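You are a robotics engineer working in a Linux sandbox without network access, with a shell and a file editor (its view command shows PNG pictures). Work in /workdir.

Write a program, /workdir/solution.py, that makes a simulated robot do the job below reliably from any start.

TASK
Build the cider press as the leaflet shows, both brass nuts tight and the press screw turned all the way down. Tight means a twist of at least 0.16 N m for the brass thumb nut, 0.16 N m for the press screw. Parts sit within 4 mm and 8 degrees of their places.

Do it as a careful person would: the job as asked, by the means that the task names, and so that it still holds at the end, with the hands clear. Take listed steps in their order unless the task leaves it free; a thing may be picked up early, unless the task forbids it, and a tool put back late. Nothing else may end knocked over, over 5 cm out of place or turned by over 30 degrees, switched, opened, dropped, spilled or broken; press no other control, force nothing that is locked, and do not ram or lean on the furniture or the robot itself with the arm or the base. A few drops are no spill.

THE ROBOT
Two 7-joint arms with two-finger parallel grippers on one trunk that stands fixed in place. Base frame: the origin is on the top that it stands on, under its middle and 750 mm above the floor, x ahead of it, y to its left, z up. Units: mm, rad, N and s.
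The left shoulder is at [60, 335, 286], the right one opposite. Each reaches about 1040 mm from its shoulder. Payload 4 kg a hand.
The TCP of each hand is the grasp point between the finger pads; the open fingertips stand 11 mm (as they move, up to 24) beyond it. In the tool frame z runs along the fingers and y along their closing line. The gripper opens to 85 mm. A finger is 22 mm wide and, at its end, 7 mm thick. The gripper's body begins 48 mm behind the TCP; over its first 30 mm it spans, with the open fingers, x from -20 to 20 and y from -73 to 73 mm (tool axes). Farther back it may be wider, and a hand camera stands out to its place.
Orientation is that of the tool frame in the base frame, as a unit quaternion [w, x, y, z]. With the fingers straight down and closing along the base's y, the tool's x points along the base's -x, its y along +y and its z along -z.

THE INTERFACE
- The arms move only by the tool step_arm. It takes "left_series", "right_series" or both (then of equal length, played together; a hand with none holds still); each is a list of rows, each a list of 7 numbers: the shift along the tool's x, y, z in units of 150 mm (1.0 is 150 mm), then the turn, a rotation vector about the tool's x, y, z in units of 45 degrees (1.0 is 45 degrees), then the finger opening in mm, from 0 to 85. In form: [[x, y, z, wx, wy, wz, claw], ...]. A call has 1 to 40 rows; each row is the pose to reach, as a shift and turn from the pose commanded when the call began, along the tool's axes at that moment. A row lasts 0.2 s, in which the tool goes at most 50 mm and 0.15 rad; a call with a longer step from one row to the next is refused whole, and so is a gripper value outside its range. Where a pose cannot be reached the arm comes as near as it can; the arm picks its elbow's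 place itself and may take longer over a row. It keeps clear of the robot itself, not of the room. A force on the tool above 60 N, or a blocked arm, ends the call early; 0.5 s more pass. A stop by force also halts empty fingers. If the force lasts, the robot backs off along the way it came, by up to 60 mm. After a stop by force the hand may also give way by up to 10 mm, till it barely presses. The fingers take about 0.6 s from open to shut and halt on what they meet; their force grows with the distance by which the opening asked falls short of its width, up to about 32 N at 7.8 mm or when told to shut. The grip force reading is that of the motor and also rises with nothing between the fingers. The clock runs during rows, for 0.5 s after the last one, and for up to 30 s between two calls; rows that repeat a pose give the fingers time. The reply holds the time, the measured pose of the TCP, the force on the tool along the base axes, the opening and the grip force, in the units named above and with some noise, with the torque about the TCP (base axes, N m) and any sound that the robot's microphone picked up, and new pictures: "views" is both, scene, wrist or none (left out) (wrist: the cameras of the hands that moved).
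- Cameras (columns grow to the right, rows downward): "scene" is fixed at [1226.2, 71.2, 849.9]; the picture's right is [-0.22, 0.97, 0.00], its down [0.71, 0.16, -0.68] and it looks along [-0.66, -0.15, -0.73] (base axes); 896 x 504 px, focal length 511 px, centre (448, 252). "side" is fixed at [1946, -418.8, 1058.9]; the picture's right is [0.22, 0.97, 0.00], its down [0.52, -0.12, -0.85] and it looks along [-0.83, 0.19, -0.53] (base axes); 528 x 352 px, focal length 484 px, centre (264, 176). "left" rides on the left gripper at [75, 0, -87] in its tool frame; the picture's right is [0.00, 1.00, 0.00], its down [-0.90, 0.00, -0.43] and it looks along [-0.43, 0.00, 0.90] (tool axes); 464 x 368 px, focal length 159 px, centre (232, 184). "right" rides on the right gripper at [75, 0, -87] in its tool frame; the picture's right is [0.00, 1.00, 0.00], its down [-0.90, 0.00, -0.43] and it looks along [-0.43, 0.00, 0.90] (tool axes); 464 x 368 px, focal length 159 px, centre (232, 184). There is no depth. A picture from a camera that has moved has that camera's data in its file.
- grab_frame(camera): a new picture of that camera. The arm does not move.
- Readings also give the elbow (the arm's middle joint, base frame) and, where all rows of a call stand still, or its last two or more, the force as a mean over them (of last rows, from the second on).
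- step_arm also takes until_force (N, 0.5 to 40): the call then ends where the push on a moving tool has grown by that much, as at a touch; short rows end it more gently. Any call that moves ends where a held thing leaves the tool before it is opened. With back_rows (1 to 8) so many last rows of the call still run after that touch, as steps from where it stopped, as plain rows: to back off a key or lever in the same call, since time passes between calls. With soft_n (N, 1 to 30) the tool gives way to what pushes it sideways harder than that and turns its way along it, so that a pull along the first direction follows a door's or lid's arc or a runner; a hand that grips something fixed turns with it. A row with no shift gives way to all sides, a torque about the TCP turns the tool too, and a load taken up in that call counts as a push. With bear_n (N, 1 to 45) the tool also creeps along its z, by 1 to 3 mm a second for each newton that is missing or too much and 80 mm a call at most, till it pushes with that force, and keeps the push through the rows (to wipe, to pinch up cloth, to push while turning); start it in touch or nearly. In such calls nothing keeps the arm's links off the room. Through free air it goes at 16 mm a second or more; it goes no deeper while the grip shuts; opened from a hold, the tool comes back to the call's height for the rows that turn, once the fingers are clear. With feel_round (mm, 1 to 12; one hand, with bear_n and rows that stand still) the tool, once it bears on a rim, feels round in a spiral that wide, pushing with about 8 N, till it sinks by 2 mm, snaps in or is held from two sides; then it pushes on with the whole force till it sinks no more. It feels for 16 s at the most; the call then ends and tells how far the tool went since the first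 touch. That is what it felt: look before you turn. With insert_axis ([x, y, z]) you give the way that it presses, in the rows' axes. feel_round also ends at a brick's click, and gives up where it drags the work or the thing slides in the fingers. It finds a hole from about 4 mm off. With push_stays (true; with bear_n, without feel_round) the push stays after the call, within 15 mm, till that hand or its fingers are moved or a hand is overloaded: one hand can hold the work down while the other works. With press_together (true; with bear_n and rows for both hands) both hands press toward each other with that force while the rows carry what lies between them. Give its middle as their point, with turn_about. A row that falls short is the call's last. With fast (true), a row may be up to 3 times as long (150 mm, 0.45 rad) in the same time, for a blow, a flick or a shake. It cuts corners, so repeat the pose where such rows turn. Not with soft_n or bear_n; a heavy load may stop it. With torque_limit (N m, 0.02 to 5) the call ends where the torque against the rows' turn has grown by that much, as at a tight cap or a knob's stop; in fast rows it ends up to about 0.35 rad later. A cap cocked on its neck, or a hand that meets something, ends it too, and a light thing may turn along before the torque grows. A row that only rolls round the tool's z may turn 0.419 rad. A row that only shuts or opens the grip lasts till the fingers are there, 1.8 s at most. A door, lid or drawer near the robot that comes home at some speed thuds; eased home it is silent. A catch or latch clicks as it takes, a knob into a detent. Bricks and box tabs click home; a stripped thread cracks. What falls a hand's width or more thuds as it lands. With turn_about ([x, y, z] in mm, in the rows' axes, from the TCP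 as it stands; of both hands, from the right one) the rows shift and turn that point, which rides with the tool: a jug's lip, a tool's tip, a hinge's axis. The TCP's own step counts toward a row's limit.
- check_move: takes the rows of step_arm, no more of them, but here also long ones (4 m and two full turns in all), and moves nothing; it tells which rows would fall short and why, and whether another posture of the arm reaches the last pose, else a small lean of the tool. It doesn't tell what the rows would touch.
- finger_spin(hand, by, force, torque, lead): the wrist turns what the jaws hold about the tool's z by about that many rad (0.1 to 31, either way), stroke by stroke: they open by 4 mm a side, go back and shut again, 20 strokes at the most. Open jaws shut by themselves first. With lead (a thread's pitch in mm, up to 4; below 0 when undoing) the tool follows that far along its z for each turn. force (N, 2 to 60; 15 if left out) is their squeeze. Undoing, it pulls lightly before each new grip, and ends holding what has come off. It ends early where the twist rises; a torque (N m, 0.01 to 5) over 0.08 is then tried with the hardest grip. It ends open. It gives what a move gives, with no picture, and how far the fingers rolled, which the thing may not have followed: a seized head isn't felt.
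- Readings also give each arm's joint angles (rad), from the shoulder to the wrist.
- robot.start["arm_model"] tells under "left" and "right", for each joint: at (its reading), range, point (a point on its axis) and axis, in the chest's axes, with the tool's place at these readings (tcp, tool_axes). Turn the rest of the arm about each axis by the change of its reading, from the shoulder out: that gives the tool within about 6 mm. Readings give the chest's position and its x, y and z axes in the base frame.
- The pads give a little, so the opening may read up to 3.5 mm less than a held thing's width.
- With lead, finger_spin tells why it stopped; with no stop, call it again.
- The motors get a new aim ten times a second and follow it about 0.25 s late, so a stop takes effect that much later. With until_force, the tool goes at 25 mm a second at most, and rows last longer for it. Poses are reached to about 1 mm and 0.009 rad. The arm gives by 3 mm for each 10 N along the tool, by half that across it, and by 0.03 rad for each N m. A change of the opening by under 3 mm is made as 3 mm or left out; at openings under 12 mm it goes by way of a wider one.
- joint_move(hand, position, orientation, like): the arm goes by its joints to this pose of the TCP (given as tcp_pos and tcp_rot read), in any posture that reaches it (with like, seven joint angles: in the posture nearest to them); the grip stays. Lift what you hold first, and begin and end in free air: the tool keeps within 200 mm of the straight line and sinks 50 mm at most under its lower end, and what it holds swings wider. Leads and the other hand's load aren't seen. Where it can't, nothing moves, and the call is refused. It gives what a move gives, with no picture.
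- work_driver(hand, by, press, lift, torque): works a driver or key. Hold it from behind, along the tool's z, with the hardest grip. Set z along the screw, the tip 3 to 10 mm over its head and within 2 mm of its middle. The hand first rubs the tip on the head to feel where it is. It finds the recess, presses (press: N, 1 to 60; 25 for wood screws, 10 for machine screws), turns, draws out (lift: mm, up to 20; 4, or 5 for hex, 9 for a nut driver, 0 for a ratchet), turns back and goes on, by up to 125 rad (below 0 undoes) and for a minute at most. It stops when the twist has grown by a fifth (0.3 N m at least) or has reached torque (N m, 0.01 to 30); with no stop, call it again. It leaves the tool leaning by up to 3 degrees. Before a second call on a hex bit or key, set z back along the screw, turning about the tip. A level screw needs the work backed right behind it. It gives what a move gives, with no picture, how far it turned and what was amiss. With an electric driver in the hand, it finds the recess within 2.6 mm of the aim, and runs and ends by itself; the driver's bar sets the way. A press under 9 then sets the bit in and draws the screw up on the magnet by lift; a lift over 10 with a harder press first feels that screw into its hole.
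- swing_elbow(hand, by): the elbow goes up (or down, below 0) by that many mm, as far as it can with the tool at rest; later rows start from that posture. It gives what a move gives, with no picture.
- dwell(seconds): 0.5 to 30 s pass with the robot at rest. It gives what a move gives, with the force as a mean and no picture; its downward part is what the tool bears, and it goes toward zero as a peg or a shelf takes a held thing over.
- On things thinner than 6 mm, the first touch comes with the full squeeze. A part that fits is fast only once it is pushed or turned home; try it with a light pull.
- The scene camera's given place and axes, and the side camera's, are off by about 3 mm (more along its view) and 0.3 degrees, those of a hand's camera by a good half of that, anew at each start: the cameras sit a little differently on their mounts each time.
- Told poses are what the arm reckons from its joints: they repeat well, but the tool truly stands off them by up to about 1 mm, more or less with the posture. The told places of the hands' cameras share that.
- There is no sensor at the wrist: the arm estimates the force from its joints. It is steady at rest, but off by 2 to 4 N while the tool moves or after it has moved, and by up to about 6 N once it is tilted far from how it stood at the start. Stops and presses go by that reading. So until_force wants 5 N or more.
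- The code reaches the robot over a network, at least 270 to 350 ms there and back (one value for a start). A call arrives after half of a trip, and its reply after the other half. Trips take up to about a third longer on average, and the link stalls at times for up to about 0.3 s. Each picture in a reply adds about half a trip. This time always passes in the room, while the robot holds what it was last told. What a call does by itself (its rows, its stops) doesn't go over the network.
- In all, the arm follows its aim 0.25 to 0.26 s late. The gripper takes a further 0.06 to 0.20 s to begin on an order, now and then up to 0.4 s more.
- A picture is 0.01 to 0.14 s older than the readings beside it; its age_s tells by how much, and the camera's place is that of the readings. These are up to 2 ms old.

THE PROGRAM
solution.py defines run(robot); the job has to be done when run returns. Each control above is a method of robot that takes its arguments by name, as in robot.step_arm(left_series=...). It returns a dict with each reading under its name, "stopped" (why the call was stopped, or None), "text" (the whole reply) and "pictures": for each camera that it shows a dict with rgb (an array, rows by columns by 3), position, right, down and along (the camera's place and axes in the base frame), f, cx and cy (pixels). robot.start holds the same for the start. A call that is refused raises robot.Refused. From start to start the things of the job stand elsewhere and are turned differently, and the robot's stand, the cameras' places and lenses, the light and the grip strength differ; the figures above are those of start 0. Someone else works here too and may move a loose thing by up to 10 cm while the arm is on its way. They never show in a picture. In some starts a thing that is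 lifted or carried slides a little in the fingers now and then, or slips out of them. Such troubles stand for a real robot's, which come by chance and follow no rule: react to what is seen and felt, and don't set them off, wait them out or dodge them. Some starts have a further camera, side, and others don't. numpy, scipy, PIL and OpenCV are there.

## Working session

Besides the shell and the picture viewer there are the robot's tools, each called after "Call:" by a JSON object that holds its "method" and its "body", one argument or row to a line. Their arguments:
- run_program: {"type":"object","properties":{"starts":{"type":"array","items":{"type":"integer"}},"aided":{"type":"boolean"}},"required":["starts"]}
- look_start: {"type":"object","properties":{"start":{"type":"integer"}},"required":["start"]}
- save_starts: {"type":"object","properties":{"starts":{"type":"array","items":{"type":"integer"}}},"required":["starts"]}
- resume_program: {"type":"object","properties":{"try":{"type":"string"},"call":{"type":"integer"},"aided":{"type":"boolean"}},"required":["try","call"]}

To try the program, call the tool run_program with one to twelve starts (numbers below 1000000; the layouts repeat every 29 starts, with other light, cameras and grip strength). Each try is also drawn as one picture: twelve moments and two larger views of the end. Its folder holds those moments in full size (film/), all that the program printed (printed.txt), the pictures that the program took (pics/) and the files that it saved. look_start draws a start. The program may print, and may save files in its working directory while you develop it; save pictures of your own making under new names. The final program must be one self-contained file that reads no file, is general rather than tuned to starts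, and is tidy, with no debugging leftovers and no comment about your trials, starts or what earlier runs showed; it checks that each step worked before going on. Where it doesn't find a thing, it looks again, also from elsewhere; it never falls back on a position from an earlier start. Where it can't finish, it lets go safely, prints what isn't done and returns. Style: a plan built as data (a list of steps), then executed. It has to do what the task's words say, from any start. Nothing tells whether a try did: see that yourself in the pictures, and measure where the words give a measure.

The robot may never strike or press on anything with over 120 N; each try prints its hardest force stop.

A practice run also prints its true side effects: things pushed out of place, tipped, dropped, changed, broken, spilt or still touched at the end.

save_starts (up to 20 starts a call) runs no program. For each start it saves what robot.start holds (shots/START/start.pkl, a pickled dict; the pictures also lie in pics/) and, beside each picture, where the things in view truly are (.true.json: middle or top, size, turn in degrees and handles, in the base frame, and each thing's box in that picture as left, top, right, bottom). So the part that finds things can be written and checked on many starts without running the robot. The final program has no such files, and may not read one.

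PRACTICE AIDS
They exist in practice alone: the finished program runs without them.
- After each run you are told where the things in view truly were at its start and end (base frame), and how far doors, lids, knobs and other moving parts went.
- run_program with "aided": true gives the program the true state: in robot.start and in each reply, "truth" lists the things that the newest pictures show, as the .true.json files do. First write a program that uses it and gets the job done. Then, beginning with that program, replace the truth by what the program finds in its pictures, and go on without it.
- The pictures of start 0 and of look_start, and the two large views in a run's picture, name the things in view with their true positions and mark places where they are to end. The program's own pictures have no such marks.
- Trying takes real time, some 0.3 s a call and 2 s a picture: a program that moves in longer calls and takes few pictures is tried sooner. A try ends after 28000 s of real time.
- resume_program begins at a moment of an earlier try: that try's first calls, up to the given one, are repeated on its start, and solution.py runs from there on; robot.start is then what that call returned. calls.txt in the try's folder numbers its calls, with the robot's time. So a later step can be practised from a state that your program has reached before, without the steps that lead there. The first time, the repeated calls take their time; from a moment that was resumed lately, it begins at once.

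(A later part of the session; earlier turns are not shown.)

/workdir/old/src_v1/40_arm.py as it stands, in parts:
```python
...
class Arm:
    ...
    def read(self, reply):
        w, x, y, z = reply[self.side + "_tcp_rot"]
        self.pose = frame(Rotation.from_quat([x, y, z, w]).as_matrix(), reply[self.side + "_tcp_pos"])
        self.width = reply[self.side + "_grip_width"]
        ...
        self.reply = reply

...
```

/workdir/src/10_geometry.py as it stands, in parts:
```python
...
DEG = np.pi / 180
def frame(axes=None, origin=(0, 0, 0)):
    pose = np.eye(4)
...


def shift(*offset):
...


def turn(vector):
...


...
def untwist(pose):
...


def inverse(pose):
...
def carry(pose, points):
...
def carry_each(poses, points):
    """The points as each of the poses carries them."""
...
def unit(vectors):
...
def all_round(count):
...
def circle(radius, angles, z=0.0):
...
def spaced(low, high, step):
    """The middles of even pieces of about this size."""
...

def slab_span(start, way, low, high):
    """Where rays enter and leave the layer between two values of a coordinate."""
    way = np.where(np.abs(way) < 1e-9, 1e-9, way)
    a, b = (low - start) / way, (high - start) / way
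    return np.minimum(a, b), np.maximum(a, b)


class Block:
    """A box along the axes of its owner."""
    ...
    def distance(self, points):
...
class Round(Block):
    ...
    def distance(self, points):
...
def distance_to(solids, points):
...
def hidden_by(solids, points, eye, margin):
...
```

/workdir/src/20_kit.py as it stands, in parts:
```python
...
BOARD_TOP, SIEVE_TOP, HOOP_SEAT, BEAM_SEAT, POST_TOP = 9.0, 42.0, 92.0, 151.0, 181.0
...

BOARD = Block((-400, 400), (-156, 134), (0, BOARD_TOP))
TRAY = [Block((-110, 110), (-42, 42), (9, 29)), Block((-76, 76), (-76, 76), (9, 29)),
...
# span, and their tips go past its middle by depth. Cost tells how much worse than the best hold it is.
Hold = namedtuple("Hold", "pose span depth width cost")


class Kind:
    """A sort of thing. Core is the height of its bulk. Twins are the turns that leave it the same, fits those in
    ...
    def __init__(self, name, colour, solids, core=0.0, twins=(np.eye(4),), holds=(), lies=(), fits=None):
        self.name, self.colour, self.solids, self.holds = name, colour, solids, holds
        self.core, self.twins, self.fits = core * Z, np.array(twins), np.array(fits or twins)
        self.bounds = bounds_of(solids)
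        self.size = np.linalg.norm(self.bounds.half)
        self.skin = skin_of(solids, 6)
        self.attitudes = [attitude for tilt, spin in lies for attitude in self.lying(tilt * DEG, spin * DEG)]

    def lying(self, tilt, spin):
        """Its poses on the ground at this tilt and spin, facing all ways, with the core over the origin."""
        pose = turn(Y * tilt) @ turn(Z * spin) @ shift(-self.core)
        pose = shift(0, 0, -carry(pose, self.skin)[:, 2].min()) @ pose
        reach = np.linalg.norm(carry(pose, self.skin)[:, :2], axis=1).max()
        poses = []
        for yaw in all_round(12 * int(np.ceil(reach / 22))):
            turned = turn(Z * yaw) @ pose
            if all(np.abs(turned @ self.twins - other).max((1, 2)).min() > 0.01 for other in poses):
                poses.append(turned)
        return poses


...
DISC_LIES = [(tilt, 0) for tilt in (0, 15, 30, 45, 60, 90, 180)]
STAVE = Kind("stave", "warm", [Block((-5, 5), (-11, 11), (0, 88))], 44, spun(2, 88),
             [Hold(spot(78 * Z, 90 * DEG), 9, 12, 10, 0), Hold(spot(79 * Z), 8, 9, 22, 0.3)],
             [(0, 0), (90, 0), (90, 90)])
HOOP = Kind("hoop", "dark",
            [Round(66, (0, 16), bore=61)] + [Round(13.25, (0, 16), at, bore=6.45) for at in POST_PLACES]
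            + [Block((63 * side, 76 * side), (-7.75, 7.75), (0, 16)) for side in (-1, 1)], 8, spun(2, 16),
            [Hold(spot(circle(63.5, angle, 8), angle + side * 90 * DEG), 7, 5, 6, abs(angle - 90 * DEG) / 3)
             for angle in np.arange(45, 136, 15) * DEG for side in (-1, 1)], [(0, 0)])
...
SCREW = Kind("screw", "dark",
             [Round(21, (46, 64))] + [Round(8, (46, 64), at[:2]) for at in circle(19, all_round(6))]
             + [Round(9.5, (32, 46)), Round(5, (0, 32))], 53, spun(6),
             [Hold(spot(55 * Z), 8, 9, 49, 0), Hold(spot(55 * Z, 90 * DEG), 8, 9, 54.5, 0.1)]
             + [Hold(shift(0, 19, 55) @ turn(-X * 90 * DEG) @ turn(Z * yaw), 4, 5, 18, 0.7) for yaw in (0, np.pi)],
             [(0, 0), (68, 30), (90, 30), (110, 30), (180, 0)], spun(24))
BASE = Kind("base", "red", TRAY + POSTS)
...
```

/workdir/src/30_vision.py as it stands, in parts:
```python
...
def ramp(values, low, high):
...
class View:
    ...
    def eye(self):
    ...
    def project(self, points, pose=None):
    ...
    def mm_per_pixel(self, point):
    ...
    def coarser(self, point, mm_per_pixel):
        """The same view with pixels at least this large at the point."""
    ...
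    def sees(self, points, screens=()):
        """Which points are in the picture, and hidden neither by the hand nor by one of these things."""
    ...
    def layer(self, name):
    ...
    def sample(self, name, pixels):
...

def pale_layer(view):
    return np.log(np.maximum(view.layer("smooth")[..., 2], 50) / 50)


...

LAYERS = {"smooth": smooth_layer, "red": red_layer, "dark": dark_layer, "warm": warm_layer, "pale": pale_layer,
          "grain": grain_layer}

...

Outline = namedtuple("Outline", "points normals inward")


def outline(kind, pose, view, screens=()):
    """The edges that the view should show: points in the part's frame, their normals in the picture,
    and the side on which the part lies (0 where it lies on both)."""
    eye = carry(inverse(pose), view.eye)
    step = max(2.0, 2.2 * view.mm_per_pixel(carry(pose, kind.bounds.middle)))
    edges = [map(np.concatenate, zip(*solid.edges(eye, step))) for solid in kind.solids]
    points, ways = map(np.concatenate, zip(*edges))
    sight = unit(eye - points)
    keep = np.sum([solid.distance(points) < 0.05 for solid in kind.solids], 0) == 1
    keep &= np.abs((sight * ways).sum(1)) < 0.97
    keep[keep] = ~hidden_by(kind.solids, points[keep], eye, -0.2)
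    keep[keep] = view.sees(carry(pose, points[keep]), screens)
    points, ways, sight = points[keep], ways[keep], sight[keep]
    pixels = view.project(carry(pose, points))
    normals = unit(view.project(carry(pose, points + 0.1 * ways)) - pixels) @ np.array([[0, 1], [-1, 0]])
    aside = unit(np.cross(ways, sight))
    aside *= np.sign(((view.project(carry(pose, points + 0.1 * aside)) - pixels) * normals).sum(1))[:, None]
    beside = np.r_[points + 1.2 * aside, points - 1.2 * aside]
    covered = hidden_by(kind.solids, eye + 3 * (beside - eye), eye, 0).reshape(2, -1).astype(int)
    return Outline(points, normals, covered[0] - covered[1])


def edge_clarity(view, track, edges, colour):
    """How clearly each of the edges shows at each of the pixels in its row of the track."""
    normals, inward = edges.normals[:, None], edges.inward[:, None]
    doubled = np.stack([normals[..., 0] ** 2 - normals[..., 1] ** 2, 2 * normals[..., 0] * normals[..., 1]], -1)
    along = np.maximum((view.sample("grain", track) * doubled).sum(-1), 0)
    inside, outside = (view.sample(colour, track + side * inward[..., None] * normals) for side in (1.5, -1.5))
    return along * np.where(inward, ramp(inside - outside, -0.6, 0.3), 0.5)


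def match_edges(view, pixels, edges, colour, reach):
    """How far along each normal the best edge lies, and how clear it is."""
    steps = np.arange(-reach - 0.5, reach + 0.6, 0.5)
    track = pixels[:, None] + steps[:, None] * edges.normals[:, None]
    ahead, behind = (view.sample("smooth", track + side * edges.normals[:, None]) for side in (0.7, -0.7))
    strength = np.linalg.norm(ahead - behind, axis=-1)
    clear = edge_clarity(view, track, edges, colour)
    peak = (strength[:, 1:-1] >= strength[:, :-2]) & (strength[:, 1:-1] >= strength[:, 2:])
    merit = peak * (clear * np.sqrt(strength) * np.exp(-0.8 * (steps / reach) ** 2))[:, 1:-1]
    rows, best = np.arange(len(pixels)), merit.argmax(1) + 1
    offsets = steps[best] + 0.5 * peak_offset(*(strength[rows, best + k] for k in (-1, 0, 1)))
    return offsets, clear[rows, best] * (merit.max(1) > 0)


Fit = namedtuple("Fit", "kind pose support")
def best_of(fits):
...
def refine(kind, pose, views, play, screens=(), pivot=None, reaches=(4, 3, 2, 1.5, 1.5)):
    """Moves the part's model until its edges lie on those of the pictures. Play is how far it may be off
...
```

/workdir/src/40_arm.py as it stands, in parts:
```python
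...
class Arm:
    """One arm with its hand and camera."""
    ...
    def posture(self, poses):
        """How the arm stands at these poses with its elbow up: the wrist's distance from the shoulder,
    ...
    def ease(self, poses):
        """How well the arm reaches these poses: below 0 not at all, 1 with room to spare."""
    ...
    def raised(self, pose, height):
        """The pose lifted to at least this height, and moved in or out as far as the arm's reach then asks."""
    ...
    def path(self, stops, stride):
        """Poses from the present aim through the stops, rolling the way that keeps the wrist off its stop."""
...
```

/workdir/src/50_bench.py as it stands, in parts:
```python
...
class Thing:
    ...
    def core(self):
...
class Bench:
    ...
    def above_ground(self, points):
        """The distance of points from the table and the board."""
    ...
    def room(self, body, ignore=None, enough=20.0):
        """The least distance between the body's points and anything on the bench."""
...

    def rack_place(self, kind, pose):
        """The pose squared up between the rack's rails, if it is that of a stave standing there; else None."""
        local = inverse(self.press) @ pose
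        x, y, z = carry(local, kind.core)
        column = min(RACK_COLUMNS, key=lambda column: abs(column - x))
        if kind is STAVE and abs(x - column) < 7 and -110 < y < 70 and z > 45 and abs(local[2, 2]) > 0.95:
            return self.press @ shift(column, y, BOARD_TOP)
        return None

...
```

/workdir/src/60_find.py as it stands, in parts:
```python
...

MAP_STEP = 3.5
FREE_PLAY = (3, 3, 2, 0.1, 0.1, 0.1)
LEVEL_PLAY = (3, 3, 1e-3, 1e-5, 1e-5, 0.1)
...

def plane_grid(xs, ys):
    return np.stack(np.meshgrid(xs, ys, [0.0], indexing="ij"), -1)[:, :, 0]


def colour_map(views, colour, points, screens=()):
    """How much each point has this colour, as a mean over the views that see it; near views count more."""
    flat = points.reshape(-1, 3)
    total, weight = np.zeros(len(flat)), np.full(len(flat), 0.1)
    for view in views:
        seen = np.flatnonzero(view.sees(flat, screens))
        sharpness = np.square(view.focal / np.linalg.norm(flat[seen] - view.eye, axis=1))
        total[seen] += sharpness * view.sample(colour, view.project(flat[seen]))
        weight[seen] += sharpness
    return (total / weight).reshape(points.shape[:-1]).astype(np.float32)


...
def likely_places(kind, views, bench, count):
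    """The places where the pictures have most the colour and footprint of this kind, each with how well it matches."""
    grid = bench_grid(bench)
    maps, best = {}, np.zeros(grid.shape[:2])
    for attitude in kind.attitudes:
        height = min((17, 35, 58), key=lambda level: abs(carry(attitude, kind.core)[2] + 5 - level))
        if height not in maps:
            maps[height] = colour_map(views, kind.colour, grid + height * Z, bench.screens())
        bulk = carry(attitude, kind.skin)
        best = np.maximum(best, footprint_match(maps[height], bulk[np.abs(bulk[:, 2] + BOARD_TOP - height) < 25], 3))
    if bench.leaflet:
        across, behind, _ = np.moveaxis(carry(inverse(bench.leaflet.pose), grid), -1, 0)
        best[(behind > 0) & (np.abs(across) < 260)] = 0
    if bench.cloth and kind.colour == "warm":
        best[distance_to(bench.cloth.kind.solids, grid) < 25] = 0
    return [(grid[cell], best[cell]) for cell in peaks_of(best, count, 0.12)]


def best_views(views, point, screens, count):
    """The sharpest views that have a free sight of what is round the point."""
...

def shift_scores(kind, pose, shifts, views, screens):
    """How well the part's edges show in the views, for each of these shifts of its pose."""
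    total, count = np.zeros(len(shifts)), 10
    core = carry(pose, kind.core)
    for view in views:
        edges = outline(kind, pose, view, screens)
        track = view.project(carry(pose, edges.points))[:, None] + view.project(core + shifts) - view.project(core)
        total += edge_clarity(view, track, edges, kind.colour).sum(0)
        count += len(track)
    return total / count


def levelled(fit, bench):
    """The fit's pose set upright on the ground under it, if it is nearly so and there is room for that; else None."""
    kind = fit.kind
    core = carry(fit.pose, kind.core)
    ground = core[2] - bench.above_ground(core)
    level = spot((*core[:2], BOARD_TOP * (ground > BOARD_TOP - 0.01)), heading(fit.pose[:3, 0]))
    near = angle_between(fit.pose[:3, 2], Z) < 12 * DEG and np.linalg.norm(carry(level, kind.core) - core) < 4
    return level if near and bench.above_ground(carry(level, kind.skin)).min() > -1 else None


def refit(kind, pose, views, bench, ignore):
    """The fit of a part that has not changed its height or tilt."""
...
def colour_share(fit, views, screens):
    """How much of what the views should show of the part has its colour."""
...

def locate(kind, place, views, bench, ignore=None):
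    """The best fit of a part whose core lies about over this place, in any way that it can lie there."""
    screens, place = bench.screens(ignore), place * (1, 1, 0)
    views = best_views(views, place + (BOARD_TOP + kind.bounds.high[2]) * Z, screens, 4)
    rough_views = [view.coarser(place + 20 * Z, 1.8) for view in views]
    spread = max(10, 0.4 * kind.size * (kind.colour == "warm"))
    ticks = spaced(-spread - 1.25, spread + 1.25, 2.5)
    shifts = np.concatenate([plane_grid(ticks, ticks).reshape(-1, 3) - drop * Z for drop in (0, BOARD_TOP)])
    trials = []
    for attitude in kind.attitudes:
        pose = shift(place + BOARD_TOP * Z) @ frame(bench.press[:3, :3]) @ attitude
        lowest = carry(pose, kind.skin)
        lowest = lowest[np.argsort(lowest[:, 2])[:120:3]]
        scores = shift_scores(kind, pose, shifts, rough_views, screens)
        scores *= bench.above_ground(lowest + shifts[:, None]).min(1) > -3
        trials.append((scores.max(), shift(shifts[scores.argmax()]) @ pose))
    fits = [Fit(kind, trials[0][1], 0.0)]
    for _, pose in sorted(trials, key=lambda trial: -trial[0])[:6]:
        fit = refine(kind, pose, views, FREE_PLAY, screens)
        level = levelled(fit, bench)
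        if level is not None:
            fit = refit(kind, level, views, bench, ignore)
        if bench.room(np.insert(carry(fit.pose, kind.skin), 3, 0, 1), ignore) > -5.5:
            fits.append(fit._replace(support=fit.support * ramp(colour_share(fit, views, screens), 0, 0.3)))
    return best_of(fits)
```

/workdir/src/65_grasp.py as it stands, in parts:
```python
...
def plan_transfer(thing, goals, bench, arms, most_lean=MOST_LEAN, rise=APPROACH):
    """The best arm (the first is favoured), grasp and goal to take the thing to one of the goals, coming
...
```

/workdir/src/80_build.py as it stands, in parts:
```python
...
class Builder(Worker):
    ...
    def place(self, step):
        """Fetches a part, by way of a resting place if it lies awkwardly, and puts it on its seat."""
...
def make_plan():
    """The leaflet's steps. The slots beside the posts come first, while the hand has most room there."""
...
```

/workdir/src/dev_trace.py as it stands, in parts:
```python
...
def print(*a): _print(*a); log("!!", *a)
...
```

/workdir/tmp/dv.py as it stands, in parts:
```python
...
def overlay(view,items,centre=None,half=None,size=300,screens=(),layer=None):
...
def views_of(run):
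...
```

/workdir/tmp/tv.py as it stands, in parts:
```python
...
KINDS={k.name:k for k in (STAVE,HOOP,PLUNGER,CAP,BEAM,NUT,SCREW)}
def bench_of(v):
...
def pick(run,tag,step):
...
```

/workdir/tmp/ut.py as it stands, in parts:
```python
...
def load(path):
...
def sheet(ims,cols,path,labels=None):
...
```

View /workdir/tmp/a.png

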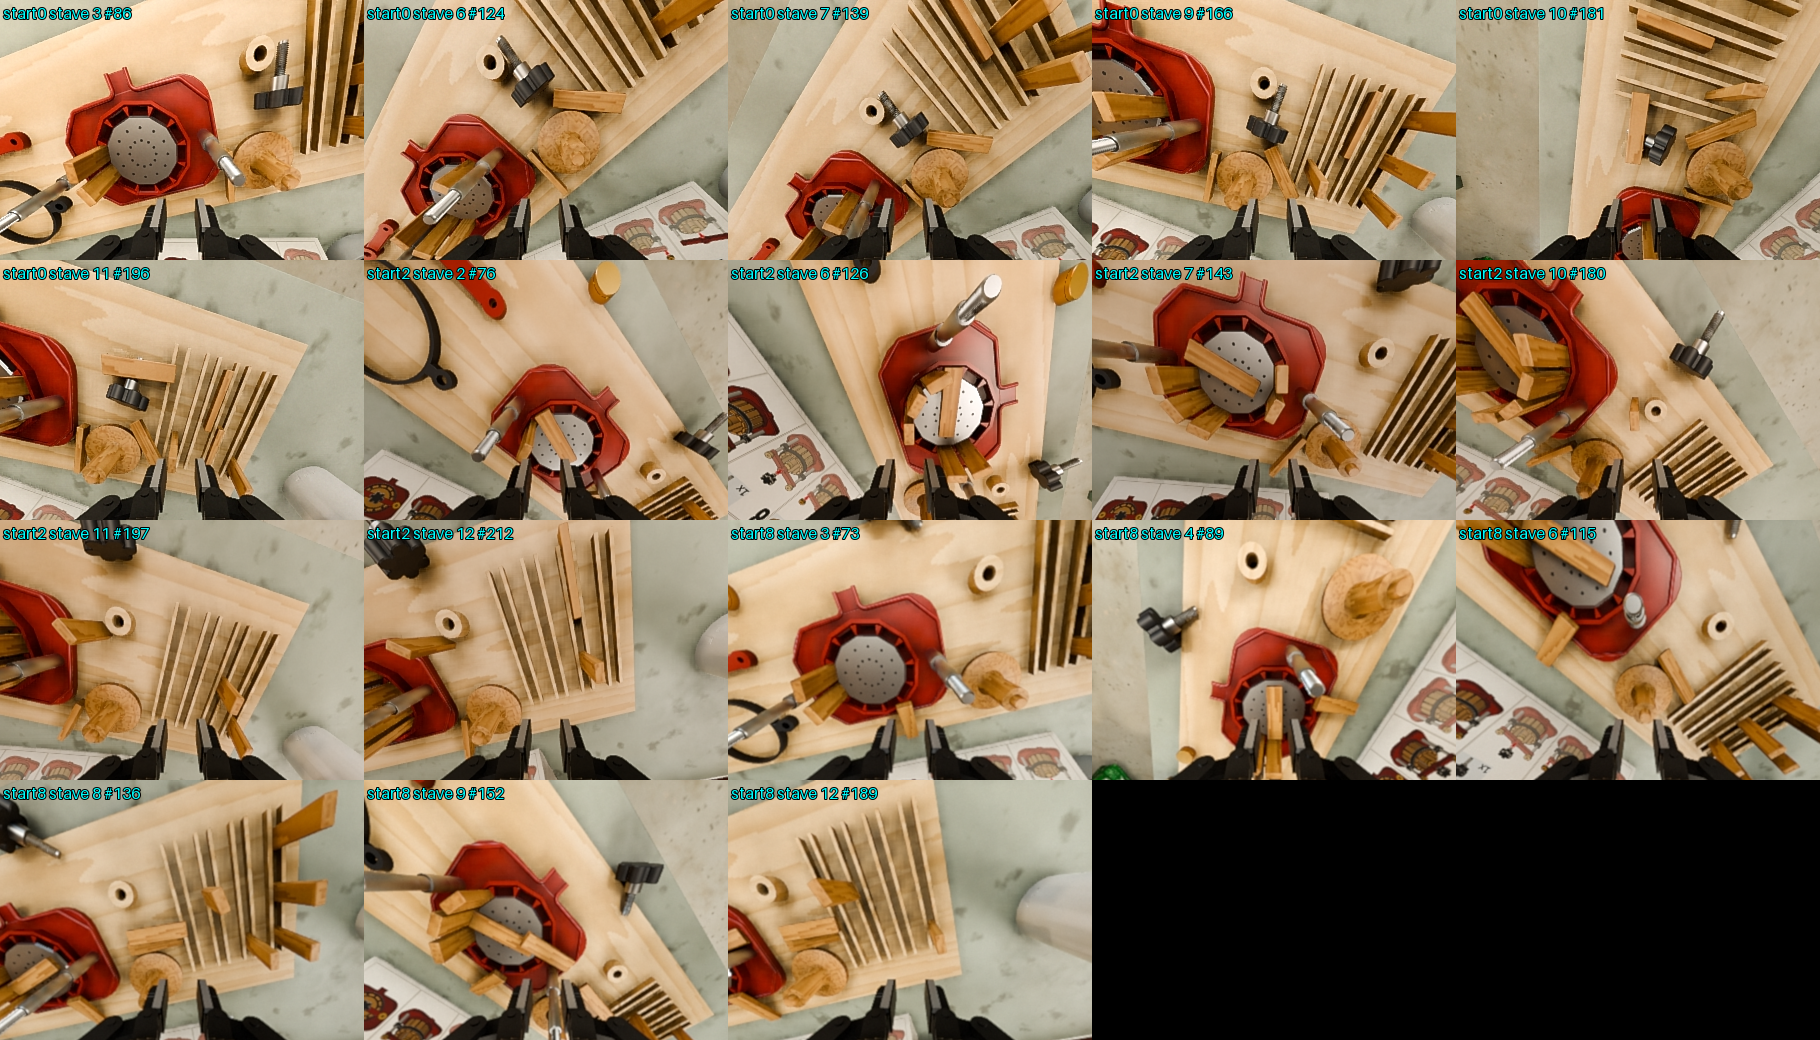

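```bash
cd /workdir/tmp && cat > t_p.py <<'E'
from tv import *
class Rob: pass
r=Rob(); r.start=pickle.load(open('/workdir/shots/0/start.pkl','rb'))
arms=[Arm(r,'left'),Arm(r,'right')]
v=[v for v in views_of('021_start0') if v.tag=='take_hold'][-1]; B=bench_of(v)
th=[t for t in B.loose if t.kind is SCREW][0]
step=make_plan()[-2]
goals=B.press@step.seat@SCREW.fits
tr=plan_transfer(th,goals,B,arms,step.most_lean,33)
A=tr.arm; A.aim=shift(0,0,45)@th.pose@tr.grasp; A.joints[6]=A.posture(A.aim).roll*A.roll_sense
goal=shift(0,0,33)@tr.goal@tr.grasp
P=np.array(A.path([A.raised(A.aim,300),A.raised(goal,300),goal],35))
p=A.posture(P)
print(np.c_[P[:,:3,3],p.length,p.lean,p.bend,p.roll,A.ease(P)][::2])
print(r.start['arm_model']['left']['range'])
E
python t_p.py; cd ..; grep -h -B3 "feel touch" runs/02[0-2]_start*/log.txt | grep -A3 "see_load stave" | grep "see_load\|feel" | paste - - | awk '{print}' | grep -v " 2[67]\.[0-9]* *\]" | cut -c1-170 | head -20
```

```text
[[ 363.73 -123.63  119.1   320.27    0.62    0.62    0.05    1.  ]
 [ 363.73 -123.63  179.4   332.77    0.44    0.4     0.14    0.35]
 [ 363.73 -123.63  239.7   355.2     0.29    0.19    0.39   -0.36]
 [ 363.73 -123.63  300.    385.85    0.17    0.1     2.01   -0.67]
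 [ 370.17 -116.56  300.    401.21    0.18    0.2     2.1    -0.32]
 [ 376.62 -109.49  300.    416.88    0.18    0.31    1.93    0.04]
 [ 383.06 -102.42  300.    432.74    0.2     0.42    1.72    0.22]
 [ 389.51  -95.35  300.    448.68    0.22    0.52    1.48    0.27]
 [ 395.95  -88.28  300.    464.61    0.24    0.62    1.23    0.33]
 [ 402.4   -81.21  300.    480.46    0.26    0.72    0.98    0.41]
 [ 408.84  -74.14  300.    496.16    0.29    0.82    0.72    0.49]
 [ 415.29  -67.07  300.    511.66    0.32    0.91    0.47    0.58]
 [ 421.73  -60.    300.    526.92    0.36    1.      0.21    0.68]
 [ 428.18  -52.93  300.    541.88    0.39    1.09   -0.05    0.79]
 [ 434.62  -45.86  300.    556.53    0.43    1.18   -0.3     0.9 ]
 [ 441.07  -38.79  300.    570.83    0.47    1.26   -0.56    1.  ]
 [ 447.51  -31.72  300.    584.76    0.52    1.34   -0.81    1.  ]
 [ 453.96  -24.65  300.    598.3     0.56    1.42   -1.06    1.  ]
 [ 460.4   -17.58  300.    611.44    0.61    1.5    -1.31    1.  ]
 [ 466.85  -10.51  300.    624.17    0.66    1.58   -1.56    1.  ]
 [ 473.29   -3.44  300.    636.47    0.7     1.66   -1.81    1.  ]
 [ 479.74    3.63  300.    648.34    0.75    1.73   -2.06    1.  ]
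 [ 479.74    3.63  244.53  628.89    0.79    1.61   -2.14    1.  ]]
[[-3.05433, 3.05433], [-2.19911, 2.19911], [-3.05433, 3.05433], [0.03491, 2.53073], [-3.05433, 3.05433], [-2.04204, 2.04204], [-3.05433, 3.05433]]
  see_load stave sup 0.66 d [0.09 0.16 0.05] [-0.    0.45  0.  ] 1	  feel touch [-50.81  13.01  28.16] left 6.2 F [0.3, 0.4, 0.6]
  see_load stave sup 0.38 d [0.29 0.04 0.  ] [-0.   -0.03  0.  ] 1	  feel touch [-39.05  38.84  41.9 ] left 19.9 F [-1.5, 2.1, -0.4]
  feel touch [-36.81  38.02  41.8 ] left 19.8 F [-1.8, 2.1, 1.4]	  see_load stave sup 0.58 d [-0.64  0.19 -0.  ] [-0.01 -0.09  0.  ] 1
  see_load stave sup 0.62 d [ 0.07  0.11 -0.  ] [-0.   -0.34  0.  ] 1	  feel touch [37.68 36.61 29.6 ] left 7.6 F [0.3, 0.4, 1.5]
  see_load stave sup 0.56 d [-0.27  0.02  0.  ] [-0.   -0.03  0.  ] 1	  feel touch [37.28 37.83 52.3 ] left 30.3 F [-0.5, -0.5, -0.9]
  feel touch [38.67 37.7  52.4 ] left 30.4 F [0.3, -0.5, 0.5]	  see_load stave sup 0.50 d [-0.16 -0.02  0.  ] [ 0.    0.09 -0.  ] 1
  feel touch [-280.13  -20.6     9.3 ] left 5.3 F [0.6, -0.5, 0.0]	  see_load stave sup 0.59 d [-0.36 -0.03 -0.  ] [ 0.   -0.17 -0.  ] 1
  feel touch [-13.93  51.57  51.7 ] left 29.7 F [-1.3, -0.5, 0.9]	  feel touch [-11.99  50.72  52.  ] left 30.0 F [0.5, 0.0, 0.4]
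  see_load stave sup 0.74 d [ 0.81  0.03 -0.  ] [ 0.   -0.27  0.  ] 1	  feel touch [-281.37   39.65    8.9 ] left 4.9 F [0.2, -0.5, -0.5]
  see_load stave sup 0.53 d [-0.33 -0.2   0.  ] [ 0.   -0.01 -0.  ] 1	  feel touch [-37.17  37.79  51.9 ] left 29.9 F [-1.0, -1.1, 0.8]
  feel touch [-36.28  37.48  51.9 ] left 29.9 F [0.3, -1.2, -1.3]	  see_load stave sup 0.65 d [-0.11 -0.1  -0.  ] [ 0.  0. -0.] 1
  feel touch [-280.97   40.23    8.9 ] left 4.9 F [-0.1, 1.2, -1.3]	  see_load stave sup 0.51 d [-0.06  0.14  0.  ] [-0.01  0.09  0.  ] 1
  feel touch [ 51.78 -13.88  29.9 ] left 7.9 F [-1.4, -0.1, 2.0]	  see_load stave sup 0.53 d [-0.16 -0.17  0.  ] [ 0.   -0.54 -0.  ] 1
  feel touch [-13.12 -50.7   29.99] left 8.0 F [-0.3, -0.6, 3.9]	  see_load stave sup 0.45 d [0.06 0.18 0.  ] [-0.01 -0.15  0.  ] 1
```

```bash
cd /workdir; grep -A48 "== put the hoop" runs/021_start7/log.txt | grep "==\|guide\|sieve\|feel\|seated" | cut -c1-130;  grep -A18 "== put nut 2" runs/021_start7/log.txt | head -20| cut -c1-150; grep -A16 "== put the hoop" runs/021_start1/log.txt | head -8 | cut -c1-150; grep -A25 "== put nut 2" runs/021_start1/log.txt | head -14| cut -c1-200; grep -h "sieve" runs/021_start1/log.txt | paste - - - -
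```

```text
== put the hoop over the posts  #180 612s
  sieve [-0.52 -0.94 -0.8 ]
  feel touch [  0.44  -0.98 141.51] left 34.4 F [-1.8, -0.7, -0.9]
  feel touch [  0.72  -1.42 140.35] left 33.1 F [-1.4, 2.1, -0.5]
  feel touch [  0.26  -1.42 139.84] left 33.2 F [-0.9, 1.6, -1.2]
  feel free [  0.49  -0.33 109.37] left 2.6 F [-0.8, 0.8, -3.2]
  see_seated hoop sup 0.62 d [ 0.33 -0.23  0.  ] [0.88 0.21 0.97] 1
== put the plunger in  #202 687s
  sieve None
  feel touch [ 1.04 -0.52 41.7 ] left 4.7 F [-0.5, 1.2, 1.4]
  see_seated plunger sup 0.54 d [ 0.75 -0.3   0.  ] [ 0.03 -0.12  0.  ] 1
== put the cap on the plunger  #219 740s
  see_guide plunger sup 0.33 d [ 1.74 -0.24  0.  ] [-0. -0. -0.] 1
  feel free [  2.05  -0.49 118.59] left 3.6 F [-0.7, -0.8, 5.6]
  see_seated cap sup 0.57 d [-0.28 -0.74  0.  ] [ 0.01 -0.02 -0.  ] 1
== put the beam on the posts  #236 789s
  see_guide hoop sup 0.51 d [-0.49  1.18 -0.  ] [ 0.   -0.    1.62] 1
  feel touch [ -0.56   0.82 151.2 ] left 5.2 F [-2.1, -1.7, -2.9]
  see_seated beam sup 0.65 d [ 0.47 -0.54 -0.  ] [ 0.03  0.1  -1.35] 1
== put nut 2 on its post  #297 1379s
  locate examine 2 nut(289.7,-143.1,19.0 t0 a58 y-59.9) 0.48 col 0.70 0.7s
  locate examine 2 cap(291.7,-142.8,17.4 t16 a112 y120.0) 0.39 col 0.61 0.4s
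  plan none 0.0s 24
  plan left w28 tip [ 4.38 -0.    6.75] lean 20/20 ease 1.00/1.00 -> nut(210.0,-35.0,19.0 t0 a0 y-15.0) 2.3s
  take_hold nut sup 0.64 d [0.44 0.3  0.16] [ 0.  0. -0.] 1
  width 28.1
  see_load nut sup 0.49 d [-1.21  0.1  -0.01] [-0.   -0.21 -0.  ] 1
    off [ 1.75  0.48 -4.16] [1.79 2.16 2.4 ] [ 0.61  0.92  0.27  1.42  0.15  0.62 -1.1 ]
  feel free [210.14 -35.46   8.51] left 4.5 F [-3.2, -0.9, 5.6]
    off [ 1.26  0.21 -3.1 ] [1.33 1.6  1.78] [ 0.61  0.92  0.27  1.42  0.15  0.62 -1.1 ]
    off [-0.28 -0.07  1.85] [0.55 3.18 1.32] [ 0.64  0.84  0.28  1.44  0.15  0.68 -1.1 ]
    off [-0.34  0.04  1.67] [-2.46 -3.74  1.71] [ 0.47  0.97  0.2   1.12 -0.2   1.06 -1.31]
  locate examine 2 nut(209.5,-35.1,19.0 t0 a-2 y30.1) 0.50 col 0.88 0.6s
  locate examine 2 cap(210.5,-35.0,15.0 t19 a-180 y180.0) 0.48 col 0.73 0.5s
  plan left w28 tip [0.  0.  3.5] lean 0/0 ease 1.00/1.00 -> nut(86.0,0.0,184.0 t0 a0 y-0.0) 0.0s
  take_hold nut sup 0.70 d [0.09 0.56 0.  ] [ 0.  0. -0.] 1
  width 29.7
  see_load nut sup 0.41 d [-0.91  0.2  -0.  ] [-0.    0.03 -0.  ] 1
--
== put the hoop over the posts  #193 659s
  locate examine 2 hoop(264.5,51.5,17.0 t0 a37 y0.5) 0.55 col 0.64 1.5s
  plan left w6 tip [ 0.  63.5  6. ] lean 0/0 ease 1.00/1.00 -> hoop(0.0,0.0,120.0 t0 a0 y0.0) 1.4s
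  take_hold hoop sup 0.66 d [ 0.51 -0.01  0.  ] [-0.   -0.    0.05] 1
  width 6.1
  see_load hoop sup 0.39 d [ 1.49 -0.34  0.02] [ 0.02 -0.19 -0.01] 1
  sieve [-0.54  0.06  0.31]
  feel touch [  1.02  -0.16 143.98] left 36.8 F [0.7, 0.3, -1.2]
== put nut 2 on its post  #374 1610s
  locate examine 2 nut(297.5,-139.8,19.0 t0 a45 y-90.0) 0.46 col 0.75 0.7s
  locate examine 2 cap(297.5,-141.6,14.8 t16 a157 y120.1) 0.47 col 0.62 0.4s
!! put nut 2 on its post: no nut was found
    off [ 1.24  1.51 -0.61] [-1.04 -3.87 -3.55] [ 1.29  0.57 -0.27  1.49  0.16  1.1  -1.07]
    off [-0.19  2.63  1.04] [-1.   -1.73  7.22] [ 0.64  0.59 -0.61  1.49  0.35  1.18  0.79]
STOCK 48s 0 screw(-174.6,-168.7,25.7 t90 a-96 y-5.4) cap(297.5,-141.6,14.8 t16 a157 y120.1) leaflet True cloth True
== put nut 2 on its post  #401 1672s
  locate examine 2 nut(296.8,-141.3,19.0 t0 a-8 y-59.9) 0.44 col 0.73 0.7s
  locate examine 2 cap(297.5,-140.4,15.7 t18 a57 y60.0) 0.40 col 0.70 0.5s
  plan none 0.0s 24
  plan left w28 tip [3.79 2.19 6.75] lean 20/20 ease 1.00/1.00 -> nut(180.0,-85.0,19.0 t0 a0 y-30.0) 2.5s
  take_hold nut sup 0.60 d [ 0.14 -0.67  0.05] [ 0.  0. -0.] 1
  width 29.2
  sieve [-1.61  0.3   0.25]	  sieve [-1.04  0.41  0.34]	  sieve [-0.04 -0.44  0.  ]	  sieve [-0.01  0.02 -0.04]
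  sieve [-1.27 -0.08  0.26]	  sieve [-0.89 -0.22  0.12]	  sieve [-0.3  -0.01  0.22]	  sieve [-0.63  1.53  0.25]
  sieve [-1.32  0.49  0.15]	  sieve [-1.26 -0.02  0.17]	  sieve [-0.97 -0.51  0.36]	  sieve [-1.16  0.75  0.23]
  sieve [-0.54  0.06  0.31]	  sieve None		
```

```bash
cd /workdir; grep -A34 "== put nut 2" runs/021_start7/log.txt | sed -n 21,30p| cut -c1-150; for s in 0 1 2 7; do echo start $s; grep -A14 "== put the hoop" runs/021_start$s/log.txt | grep "see_load\|sieve\|feel\|seated" | cut -c1-110; done; cd tmp; cat > t_h.py <<'E'
from tv import *
ims=[]
for run in ('021_start7','021_start1'):
    v=pick(run,'place','hoop')[0]; B=bench_of(v); L=v.d['load']
    ims.append(Image.fromarray(overlay(v,[(HOOP,v.hand[0]@L[1]),(BASE,B.press)],size=700,half=150,centre=carry(B.press,[0,0,150]))))
sheet(ims,2,'/workdir/tmp/a.png',['7','1'])
E
python t_h.py
```

```text
  feel touch [ 86.47  -0.45 171.6 ] left 2.6 F [-2.1, 2.1, 0.9]
    off [-0.87 -2.4   0.29] [-0.   -0.    1.94] [ 0.16  0.76 -0.65  1.24  0.45  1.29  1.84]
  see_seated nut sup 0.58 d [-1.59  3.09 -0.  ] [-0.01  0.02 -0.  ] 1
  see_seated nut sup 0.57 d [-0.25  2.5  -1.71] [-0.04  0.02 -0.  ] 3
  see_seated nut sup 0.56 d [-0.21  2.52 -5.22] [-0.04  0.01  0.  ] 3
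  see_seated nut sup 0.25 d [ 0.44  0.41 -2.47] [-0.01  0.    0.  ] 3
  see_seated nut sup 0.20 d [ 1.34 -0.49 -2.42] [-0.01  0.    0.  ] 3
  see_seated nut sup 0.15 d [ 1.13 -0.82 -3.92] [0.01 0.   0.  ] 3
  see_seated nut sup 0.09 d [ 0.37  0.01 -0.35] [ 0.02 -0.01 -0.  ] 3
  see_seated nut sup 0.10 d [ 0.36 -0.22 -0.42] [-0.   -0.02  0.  ] 3
start 0
  see_load hoop sup 0.49 d [-0.47 -0.21  0.02] [ 0.02 -0.91 -0.01] 1
  sieve [ 0.22 -0.31  0.25]
  feel free [  0.38  -0.56 109.75] left 2.4 F [0.5, -0.7, 3.4]
  see_seated hoop sup 0.65 d [-0.09  0.48  0.  ] [-0.86  0.2  -0.16] 1
start 1
  see_load hoop sup 0.39 d [ 1.49 -0.34  0.02] [ 0.02 -0.19 -0.01] 1
  sieve [-0.54  0.06  0.31]
  feel touch [  1.02  -0.16 143.98] left 36.8 F [0.7, 0.3, -1.2]
  feel touch [  1.41  -0.53 141.14] left 33.9 F [1.9, 2.9, -2.0]
  feel touch [  1.28  -0.28 139.18] left 32.5 F [-2.8, 4.8, -0.2]
  feel touch [  0.26   0.77 139.24] left 32.8 F [-2.6, 1.7, -1.9]
  feel touch [  0.38   0.84 138.79] left 31.2 F [-3.5, 2.5, 0.0]
start 2
  see_load hoop sup 0.35 d [-0.1   0.19  0.01] [-0.01 -2.01  0.01] 1
  sieve [-0.12  0.31 -0.5 ]
  feel free [  1.02   0.55 108.63] left 1.5 F [-1.1, 1.9, 0.1]
  see_seated hoop sup 0.62 d [-0.03 -0.05  0.  ] [0.81 0.29 0.66] 1
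  see_load plunger sup 0.44 d [ 0.24 -0.01 -0.  ] [ 0.   -0.44  0.  ] 1
start 7
  see_load hoop sup 0.26 d [0.82 0.49 0.02] [-0.01 -1.92  0.01] 1
  sieve [-0.52 -0.94 -0.8 ]
  feel touch [  0.44  -0.98 141.51] left 34.4 F [-1.8, -0.7, -0.9]
  feel touch [  0.72  -1.42 140.35] left 33.1 F [-1.4, 2.1, -0.5]
  feel touch [  0.26  -1.42 139.84] left 33.2 F [-0.9, 1.6, -1.2]
  feel free [  0.49  -0.33 109.37] left 2.6 F [-0.8, 0.8, -3.2]
```

View /workdir/tmp/a.png

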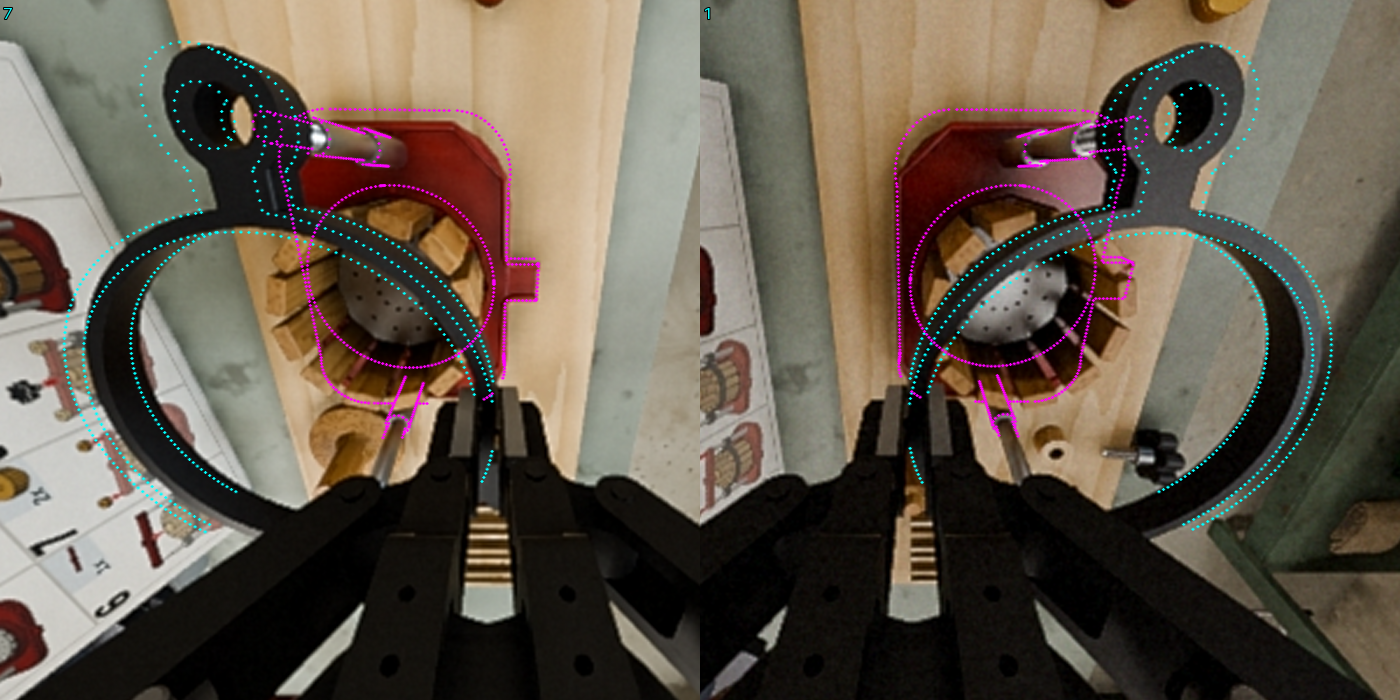

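```bash
cd /workdir && cp -r src src_v1 && python - <<'E'
import re
def sub(f,a,b,n=1):
    s=open(f).read(); assert s.count(a)>=1,(f,a); open(f,'w').write(s.replace(a,b,n))
K='src/20_kit.py'; V='src/30_vision.py'; B='src/50_bench.py'; F='src/60_find.py'
sub(K,"BOARD = Block((-400, 400), (-156, 134), (0, BOARD_TOP))","BOARD = Block((-400, 400), (-156, 134), (-50, BOARD_TOP))")
sub(K,'''        self.attitudes = [attitude''','''        outward = [distance_to(solids, self.skin + axis) - distance_to(solids, self.skin - axis) for axis in (X, Y, Z)]
        self.pith = self.skin - PITH_DEPTH * unit(np.transpose(outward))
        self.attitudes = [attitude''')
sub(K,'''        """Its poses on the ground at this tilt and spin, facing all ways, with the core over the origin."""
        pose = turn(Y * tilt) @ turn(Z * spin) @ shift(-self.core)
        pose = shift(0, 0, -carry(pose, self.skin)[:, 2].min()) @ pose
''','''        """Its poses at this tilt and spin, facing all ways, with the core at the origin."""
        pose = turn(Y * tilt) @ turn(Z * spin) @ shift(-self.core)
''')
sub(K,'''Hold = namedtuple("Hold", "pose span depth width cost")
''','''Hold = namedtuple("Hold", "pose span depth width cost")
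PITH_DEPTH = 2.0
''')
sub(K,'Kind("stave", "warm"','Kind("stave", "wood"')
sub(V,'''def pale_layer(view):''','''def wood_layer(view):
    r, g, b = cv2.split(view.layer("smooth"))
    return ramp((r - b) / (r + 15), 0.1, 0.25) * (1 - view.layer("red"))


def pale_layer(view):''')
sub(V,'''"pale": pale_layer,
          "grain"''','''"wood": wood_layer,
          "pale": pale_layer, "grain"''')
s=open(V).read()
a=s.index('Outline = namedtuple'); b=s.index('def match_edges')
s=s[:a]+'''Outline = namedtuple("Outline", "points normals inward")


def contour(kind, eye, step):
    """The edges of a part that the eye sees, all in the part's frame: points, directions, and the side
    on which the part lies (1 to the right as the eye sees it, -1 to the left, 0 on both)."""
    edges = [map(np.concatenate, zip(*solid.edges(eye, step))) for solid in kind.solids]
    points, ways = map(np.concatenate, zip(*edges))
    sight = unit(eye - points)
    keep = np.sum([solid.distance(points) < 0.05 for solid in kind.solids], 0) == 1
    keep &= np.abs((sight * ways).sum(1)) < 0.97
    keep[keep] = ~hidden_by(kind.solids, points[keep], eye, -0.2)
    points, ways, right = points[keep], ways[keep], unit(np.cross(ways, sight)[keep])
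    beside = np.r_[points + 1.2 * right, points - 1.2 * right]
    covered = hidden_by(kind.solids, eye + 3 * (beside - eye), eye, 0).reshape(2, -1).astype(int)
    return points, ways, covered[0] - covered[1]


def edge_pixels(view, poses, points, ways):
    """Where the points of edges show in the picture, and the normals to the right of the edges there."""
    pixels, ahead = (view.project(carry_each(poses, along)) for along in (points, points + 0.1 * ways))
    return pixels, unit(ahead - pixels)[..., ::-1] * (-1, 1)


def outline(kind, pose, view, screens=()):
    """The edges that the view should show."""
    step = max(2.0, 2.2 * view.mm_per_pixel(carry(pose, kind.bounds.middle)))
    points, ways, inward = contour(kind, carry(inverse(pose), view.eye), step)
    seen = view.sees(carry(pose, points), screens)
    return Outline(points[seen], edge_pixels(view, pose, points[seen], ways[seen])[1], inward[seen])


def edge_clarity(view, pixels, normals, inward, colour):
    """How clearly edges with these normals show at these pixels."""
    doubled = np.stack([normals[..., 0] ** 2 - normals[..., 1] ** 2, 2 * normals[..., 0] * normals[..., 1]], -1)
    along = np.maximum((view.sample("grain", pixels) * doubled).sum(-1), 0)
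    inside, outside = (view.sample(colour, pixels + side * inward[..., None] * normals) for side in (1.5, -1.5))
    return along * np.where(inward, ramp(inside - outside, -0.6, 0.3), 0.5)


@functools.cache
def sketches(kind):
    """Directions all round a part, and its contour from each: equally many points of one end, of the other end
    and of its sides."""
    heights = spaced(-1, 1, 0.01)
    sights = circle(1, 2.39996 * np.arange(len(heights))) * np.sqrt(1 - heights ** 2)[:, None] + np.outer(heights, Z)
    axis, contours = kind.bounds.half.argmax(), []
    for sight in sights:
        points, ways, inward = contour(kind, kind.core + 220 * sight, 2.0)
        end = np.sign(points - kind.bounds.middle)[:, axis] * (np.abs(ways[:, axis]) < 0.7)
        groups = [np.flatnonzero((end == which) | (which not in end)) for which in (-1, 1, 0)]
        chosen = np.concatenate([group[spaced(0, len(group), len(group) / 30).astype(int)] for group in groups])
        contours.append((points[chosen], ways[chosen], inward[chosen]))
    return sights, *map(np.array, zip(*contours))


def edge_shares(kind, poses, views, stride=1):
    """For each of the poses, how clearly the part's two ends and its sides show in the views."""
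    sights, points, ways, inward = sketches(kind)
    shares = np.zeros((len(poses), 3))
    for view, first in itertools.product(views, range(0, len(poses), 2000)):
        some = poses[first:first + 2000]
        toward = np.einsum("ni,nij->nj", view.eye - carry_each(some, kind.core[None])[:, 0], some[:, :3, :3])
        sketch = (toward @ sights.T).argmax(1), slice(stride // 2, None, stride)
        clarity = edge_clarity(view, *edge_pixels(view, some, points[sketch], ways[sketch]), inward[sketch], kind.colour)
        shares[first:first + 2000] += clarity.reshape(len(some), 3, -1).mean(-1) / len(views)
    return shares


'''+s[b:]
s=s.replace("clear = edge_clarity(view, track, edges, colour)","clear = edge_clarity(view, track, edges.normals[:, None], edges.inward[:, None], colour)")
open(V,'w').write(s)
sub(B,'''    def rack_place(''','''    def relief(self, middle, step, half, ignore):
        """The heights of all that stands round the middle, on a grid along the axes of that pose."""
        ticks = np.arange(-half, half + 1) * step
        ground = carry(middle, plane_grid(ticks, ticks))
        heights = np.where(self.above_ground(ground + 5 * Z) < 0, BOARD_TOP, 0).astype(np.float32)
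        points = np.concatenate([carry(inverse(middle) @ thing.pose, thing.kind.skin) for thing in self.screens(ignore)])
        cells = np.round(points[:, :2] / step).astype(int) + half
        inside = np.all((cells >= 0) & (cells <= 2 * half), 1)
        np.maximum.at(heights, tuple(cells[inside].T), points[inside, 2])
        return ndimage.grey_closing(heights, size=(int(7.5 / step) + 1,) * 2)

    def rack_place(''')
s=open(F).read()
a=s.index('def shift_scores'); b=s.index('def levelled')
s=s[:a]+'''def resting_poses(kind, place, spread, bench, ignore):
    """The poses in which a part could rest with its core within spread of the place: in each of its attitudes,
    and leaning from these as far as what lies under it lets it sink."""
    stride, middle = 2 + (spread > 40), shift(*place[:2], 0) @ frame(bench.press[:3, :3])
    count = int(spread / RELIEF_STEP / stride)
    margin = int(np.linalg.norm(kind.pith - kind.core, axis=1).max() / RELIEF_STEP) + 1
    ticks = np.arange(-count, count + 1) * stride * RELIEF_STEP
    relief = bench.relief(middle, RELIEF_STEP, count * stride + margin, ignore)
    under = np.lib.stride_tricks.sliding_window_view(relief, (2 * count * stride + 1,) * 2)[..., ::stride, ::stride]
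    found = []
    for attitude, leans in itertools.product(kind.attitudes, LEANS):
        points = carry_each(leans @ attitude, kind.pith).astype(np.float32)
        across, along = np.moveaxis(np.round(points[..., :2] / RELIEF_STEP).astype(int) + margin, -1, 0)
        heights = (under[across, along] - points[..., 2, None, None]).max(1) + PITH_DEPTH
        lean = heights.argmin(0)
        i, j = np.nonzero((len(leans) == 1) | ~np.isin(lean, (0, len(leans) // 2, len(leans) - 1)))
        poses = leans[lean[i, j]] @ attitude
        poses[:, :3, 3] += np.c_[ticks[i], ticks[j], heights.min(0)[i, j]]
        found.append((middle @ poses).astype(np.float32))
    return np.concatenate(found)


def best_poses(kind, poses, views, count):
    """Those of the poses that the views bear out best, each well apart from the better ones."""
    for stride, most in ((6, len(poses) // 20 + 300), (1, 2000)):
        poses = poses[np.argsort(-(edge_shares(kind, poses, views, stride) + 0.05).prod(1))[:most]]
    marks = carry_each(poses, kind.bounds.middle + np.diag(kind.bounds.half))
    while count and len(poses):
        yield shift(poses[0, :3, 3]) @ turn(untwist(poses[0])[3:])
        same = carry_each(poses[0] @ kind.twins, kind.bounds.middle + np.diag(kind.bounds.half))
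        apart = np.linalg.norm(marks[:, None] - same, axis=-1).max(-1).min(-1) > 3 + kind.size / 10
        poses, marks, count = poses[apart], marks[apart], count - 1


'''+s[b:]
a=s.index('def locate')
s=s[:a]+'''def locate(kind, place, views, bench, known=None, spread=None):
    """The best fit of a part whose core lies about over this place, in any way that it can lie there.
    Known is the thing that it is taken to be, if any."""
    screens, spread = bench.screens(known), spread or max(10, 0.4 * kind.size * (kind.colour == "warm"))
    top = np.r_[place[:2], max(place[2], BOARD_TOP + kind.bounds.high[2])]
    views = best_views(views, top, screens, 4) if len(views) > 4 else views
    rough_views = [view.coarser(place, 1.8) for view in views]
    trials = list(best_poses(kind, resting_poses(kind, place, spread, bench, known), rough_views, int(5 + spread / 5)))
    fits = [Fit(kind, trials[0], 0.0)]
    for pose in trials + ([known.pose] if known and known.kind is kind else []):
        fit = refine(kind, pose, views, FREE_PLAY, screens)
        level = levelled(fit, bench)
        if level is not None:
            fit = refit(kind, level, views, bench, known)
        skin = carry(fit.pose, kind.skin)
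        if bench.above_ground(skin).min() > -3 and bench.room(np.insert(skin, 3, 0, 1), known) > -5.5:
            fits.append(fit._replace(support=fit.support * ramp(colour_share(fit, views, screens), 0, 0.3)))
    return best_of(fits)
'''
s=s.replace('''MAP_STEP = 3.5
''','''MAP_STEP, RELIEF_STEP = 3.5, 1.25
LEANS = [np.eye(4)[None]] + [np.array([turn(circle(lean * DEG, azimuth))
                                       for lean in (-58, -42, -28, -17, -8, 0, 8, 17, 28, 42, 58)])
                             for azimuth in all_round(8)[:4]]
''')
a=s.index('def plane_grid'); b=s.index('def colour_map')
pg=s[a:b]; s=s[:a]+s[b:]
s=s.replace('''        height = min((17, 35, 58), key=lambda level: abs(carry(attitude, kind.core)[2] + 5 - level))
''','''        bulk = carry(attitude, kind.skin)
        bulk[:, 2] -= bulk[:, 2].min()
        height = min((17, 35, 58), key=lambda level: abs(5 - carry(attitude, kind.skin)[:, 2].min() - level))
''').replace('''        bulk = carry(attitude, kind.skin)
        best = np''','''        best = np''')
open(F,'w').write(s)
sub('src/10_geometry.py','def slab_span',pg+'def slab_span')
E
cd tmp; cat > t_d0.py <<'E'
from tv import *
V=[v for v in views_of('022_start0') if v.tag=='trial']
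print([t for t in V[3].d['truth'] if 'stave' in str(t)][:3])
v=V[0]; B=bench_of(v)
# polarity check
th=B.seated[0]; e=outline(STAVE,th.pose,v)
print(len(e.points), [(np.round(v.sample('wood',v.project(carry(th.pose,e.points))+s*e.inward[:,None]*e.normals)[e.inward!=0].mean(),2)) for s in (2,-2)])
t=time.time(); [sketches(k) for k in KINDS.values()]; print(time.time()-t,[(k.name,len(k.attitudes),len(k.pith)) for k in KINDS.values()])
E
python t_d0.py
```

```text
[{'name': 'oak stave', 'centre': [283.0, -304.0, 53.0], 'size': [10.0, 22.0, 88.0], 'yaw': 45.0, 'tilt': 0, 'foot_top_z': [9.0, 97.0]}, {'name': 'oak stave', 'centre': [313.0, -274.0, 53.0], 'size': [10.0, 22.0, 88.0], 'yaw': 45.0, 'tilt': 0, 'foot_top_z': [9.0, 97.0]}, {'name': 'oak stave', 'centre': [342.0, -245.0, 53.0], 'size': [10.0, 22.0, 88.0], 'yaw': 45.0, 'tilt': 0, 'foot_top_z': [9.0, 97.0]}]
132 [np.float32(1.0), np.float32(0.54)]
2.1073896884918213 [('stave', 42, 198), ('hoop', 30, 672), ('plunger', 87, 833), ('cap', 61, 124), ('beam', 30, 670), ('nut', 62, 116), ('screw', 116, 636)]
```

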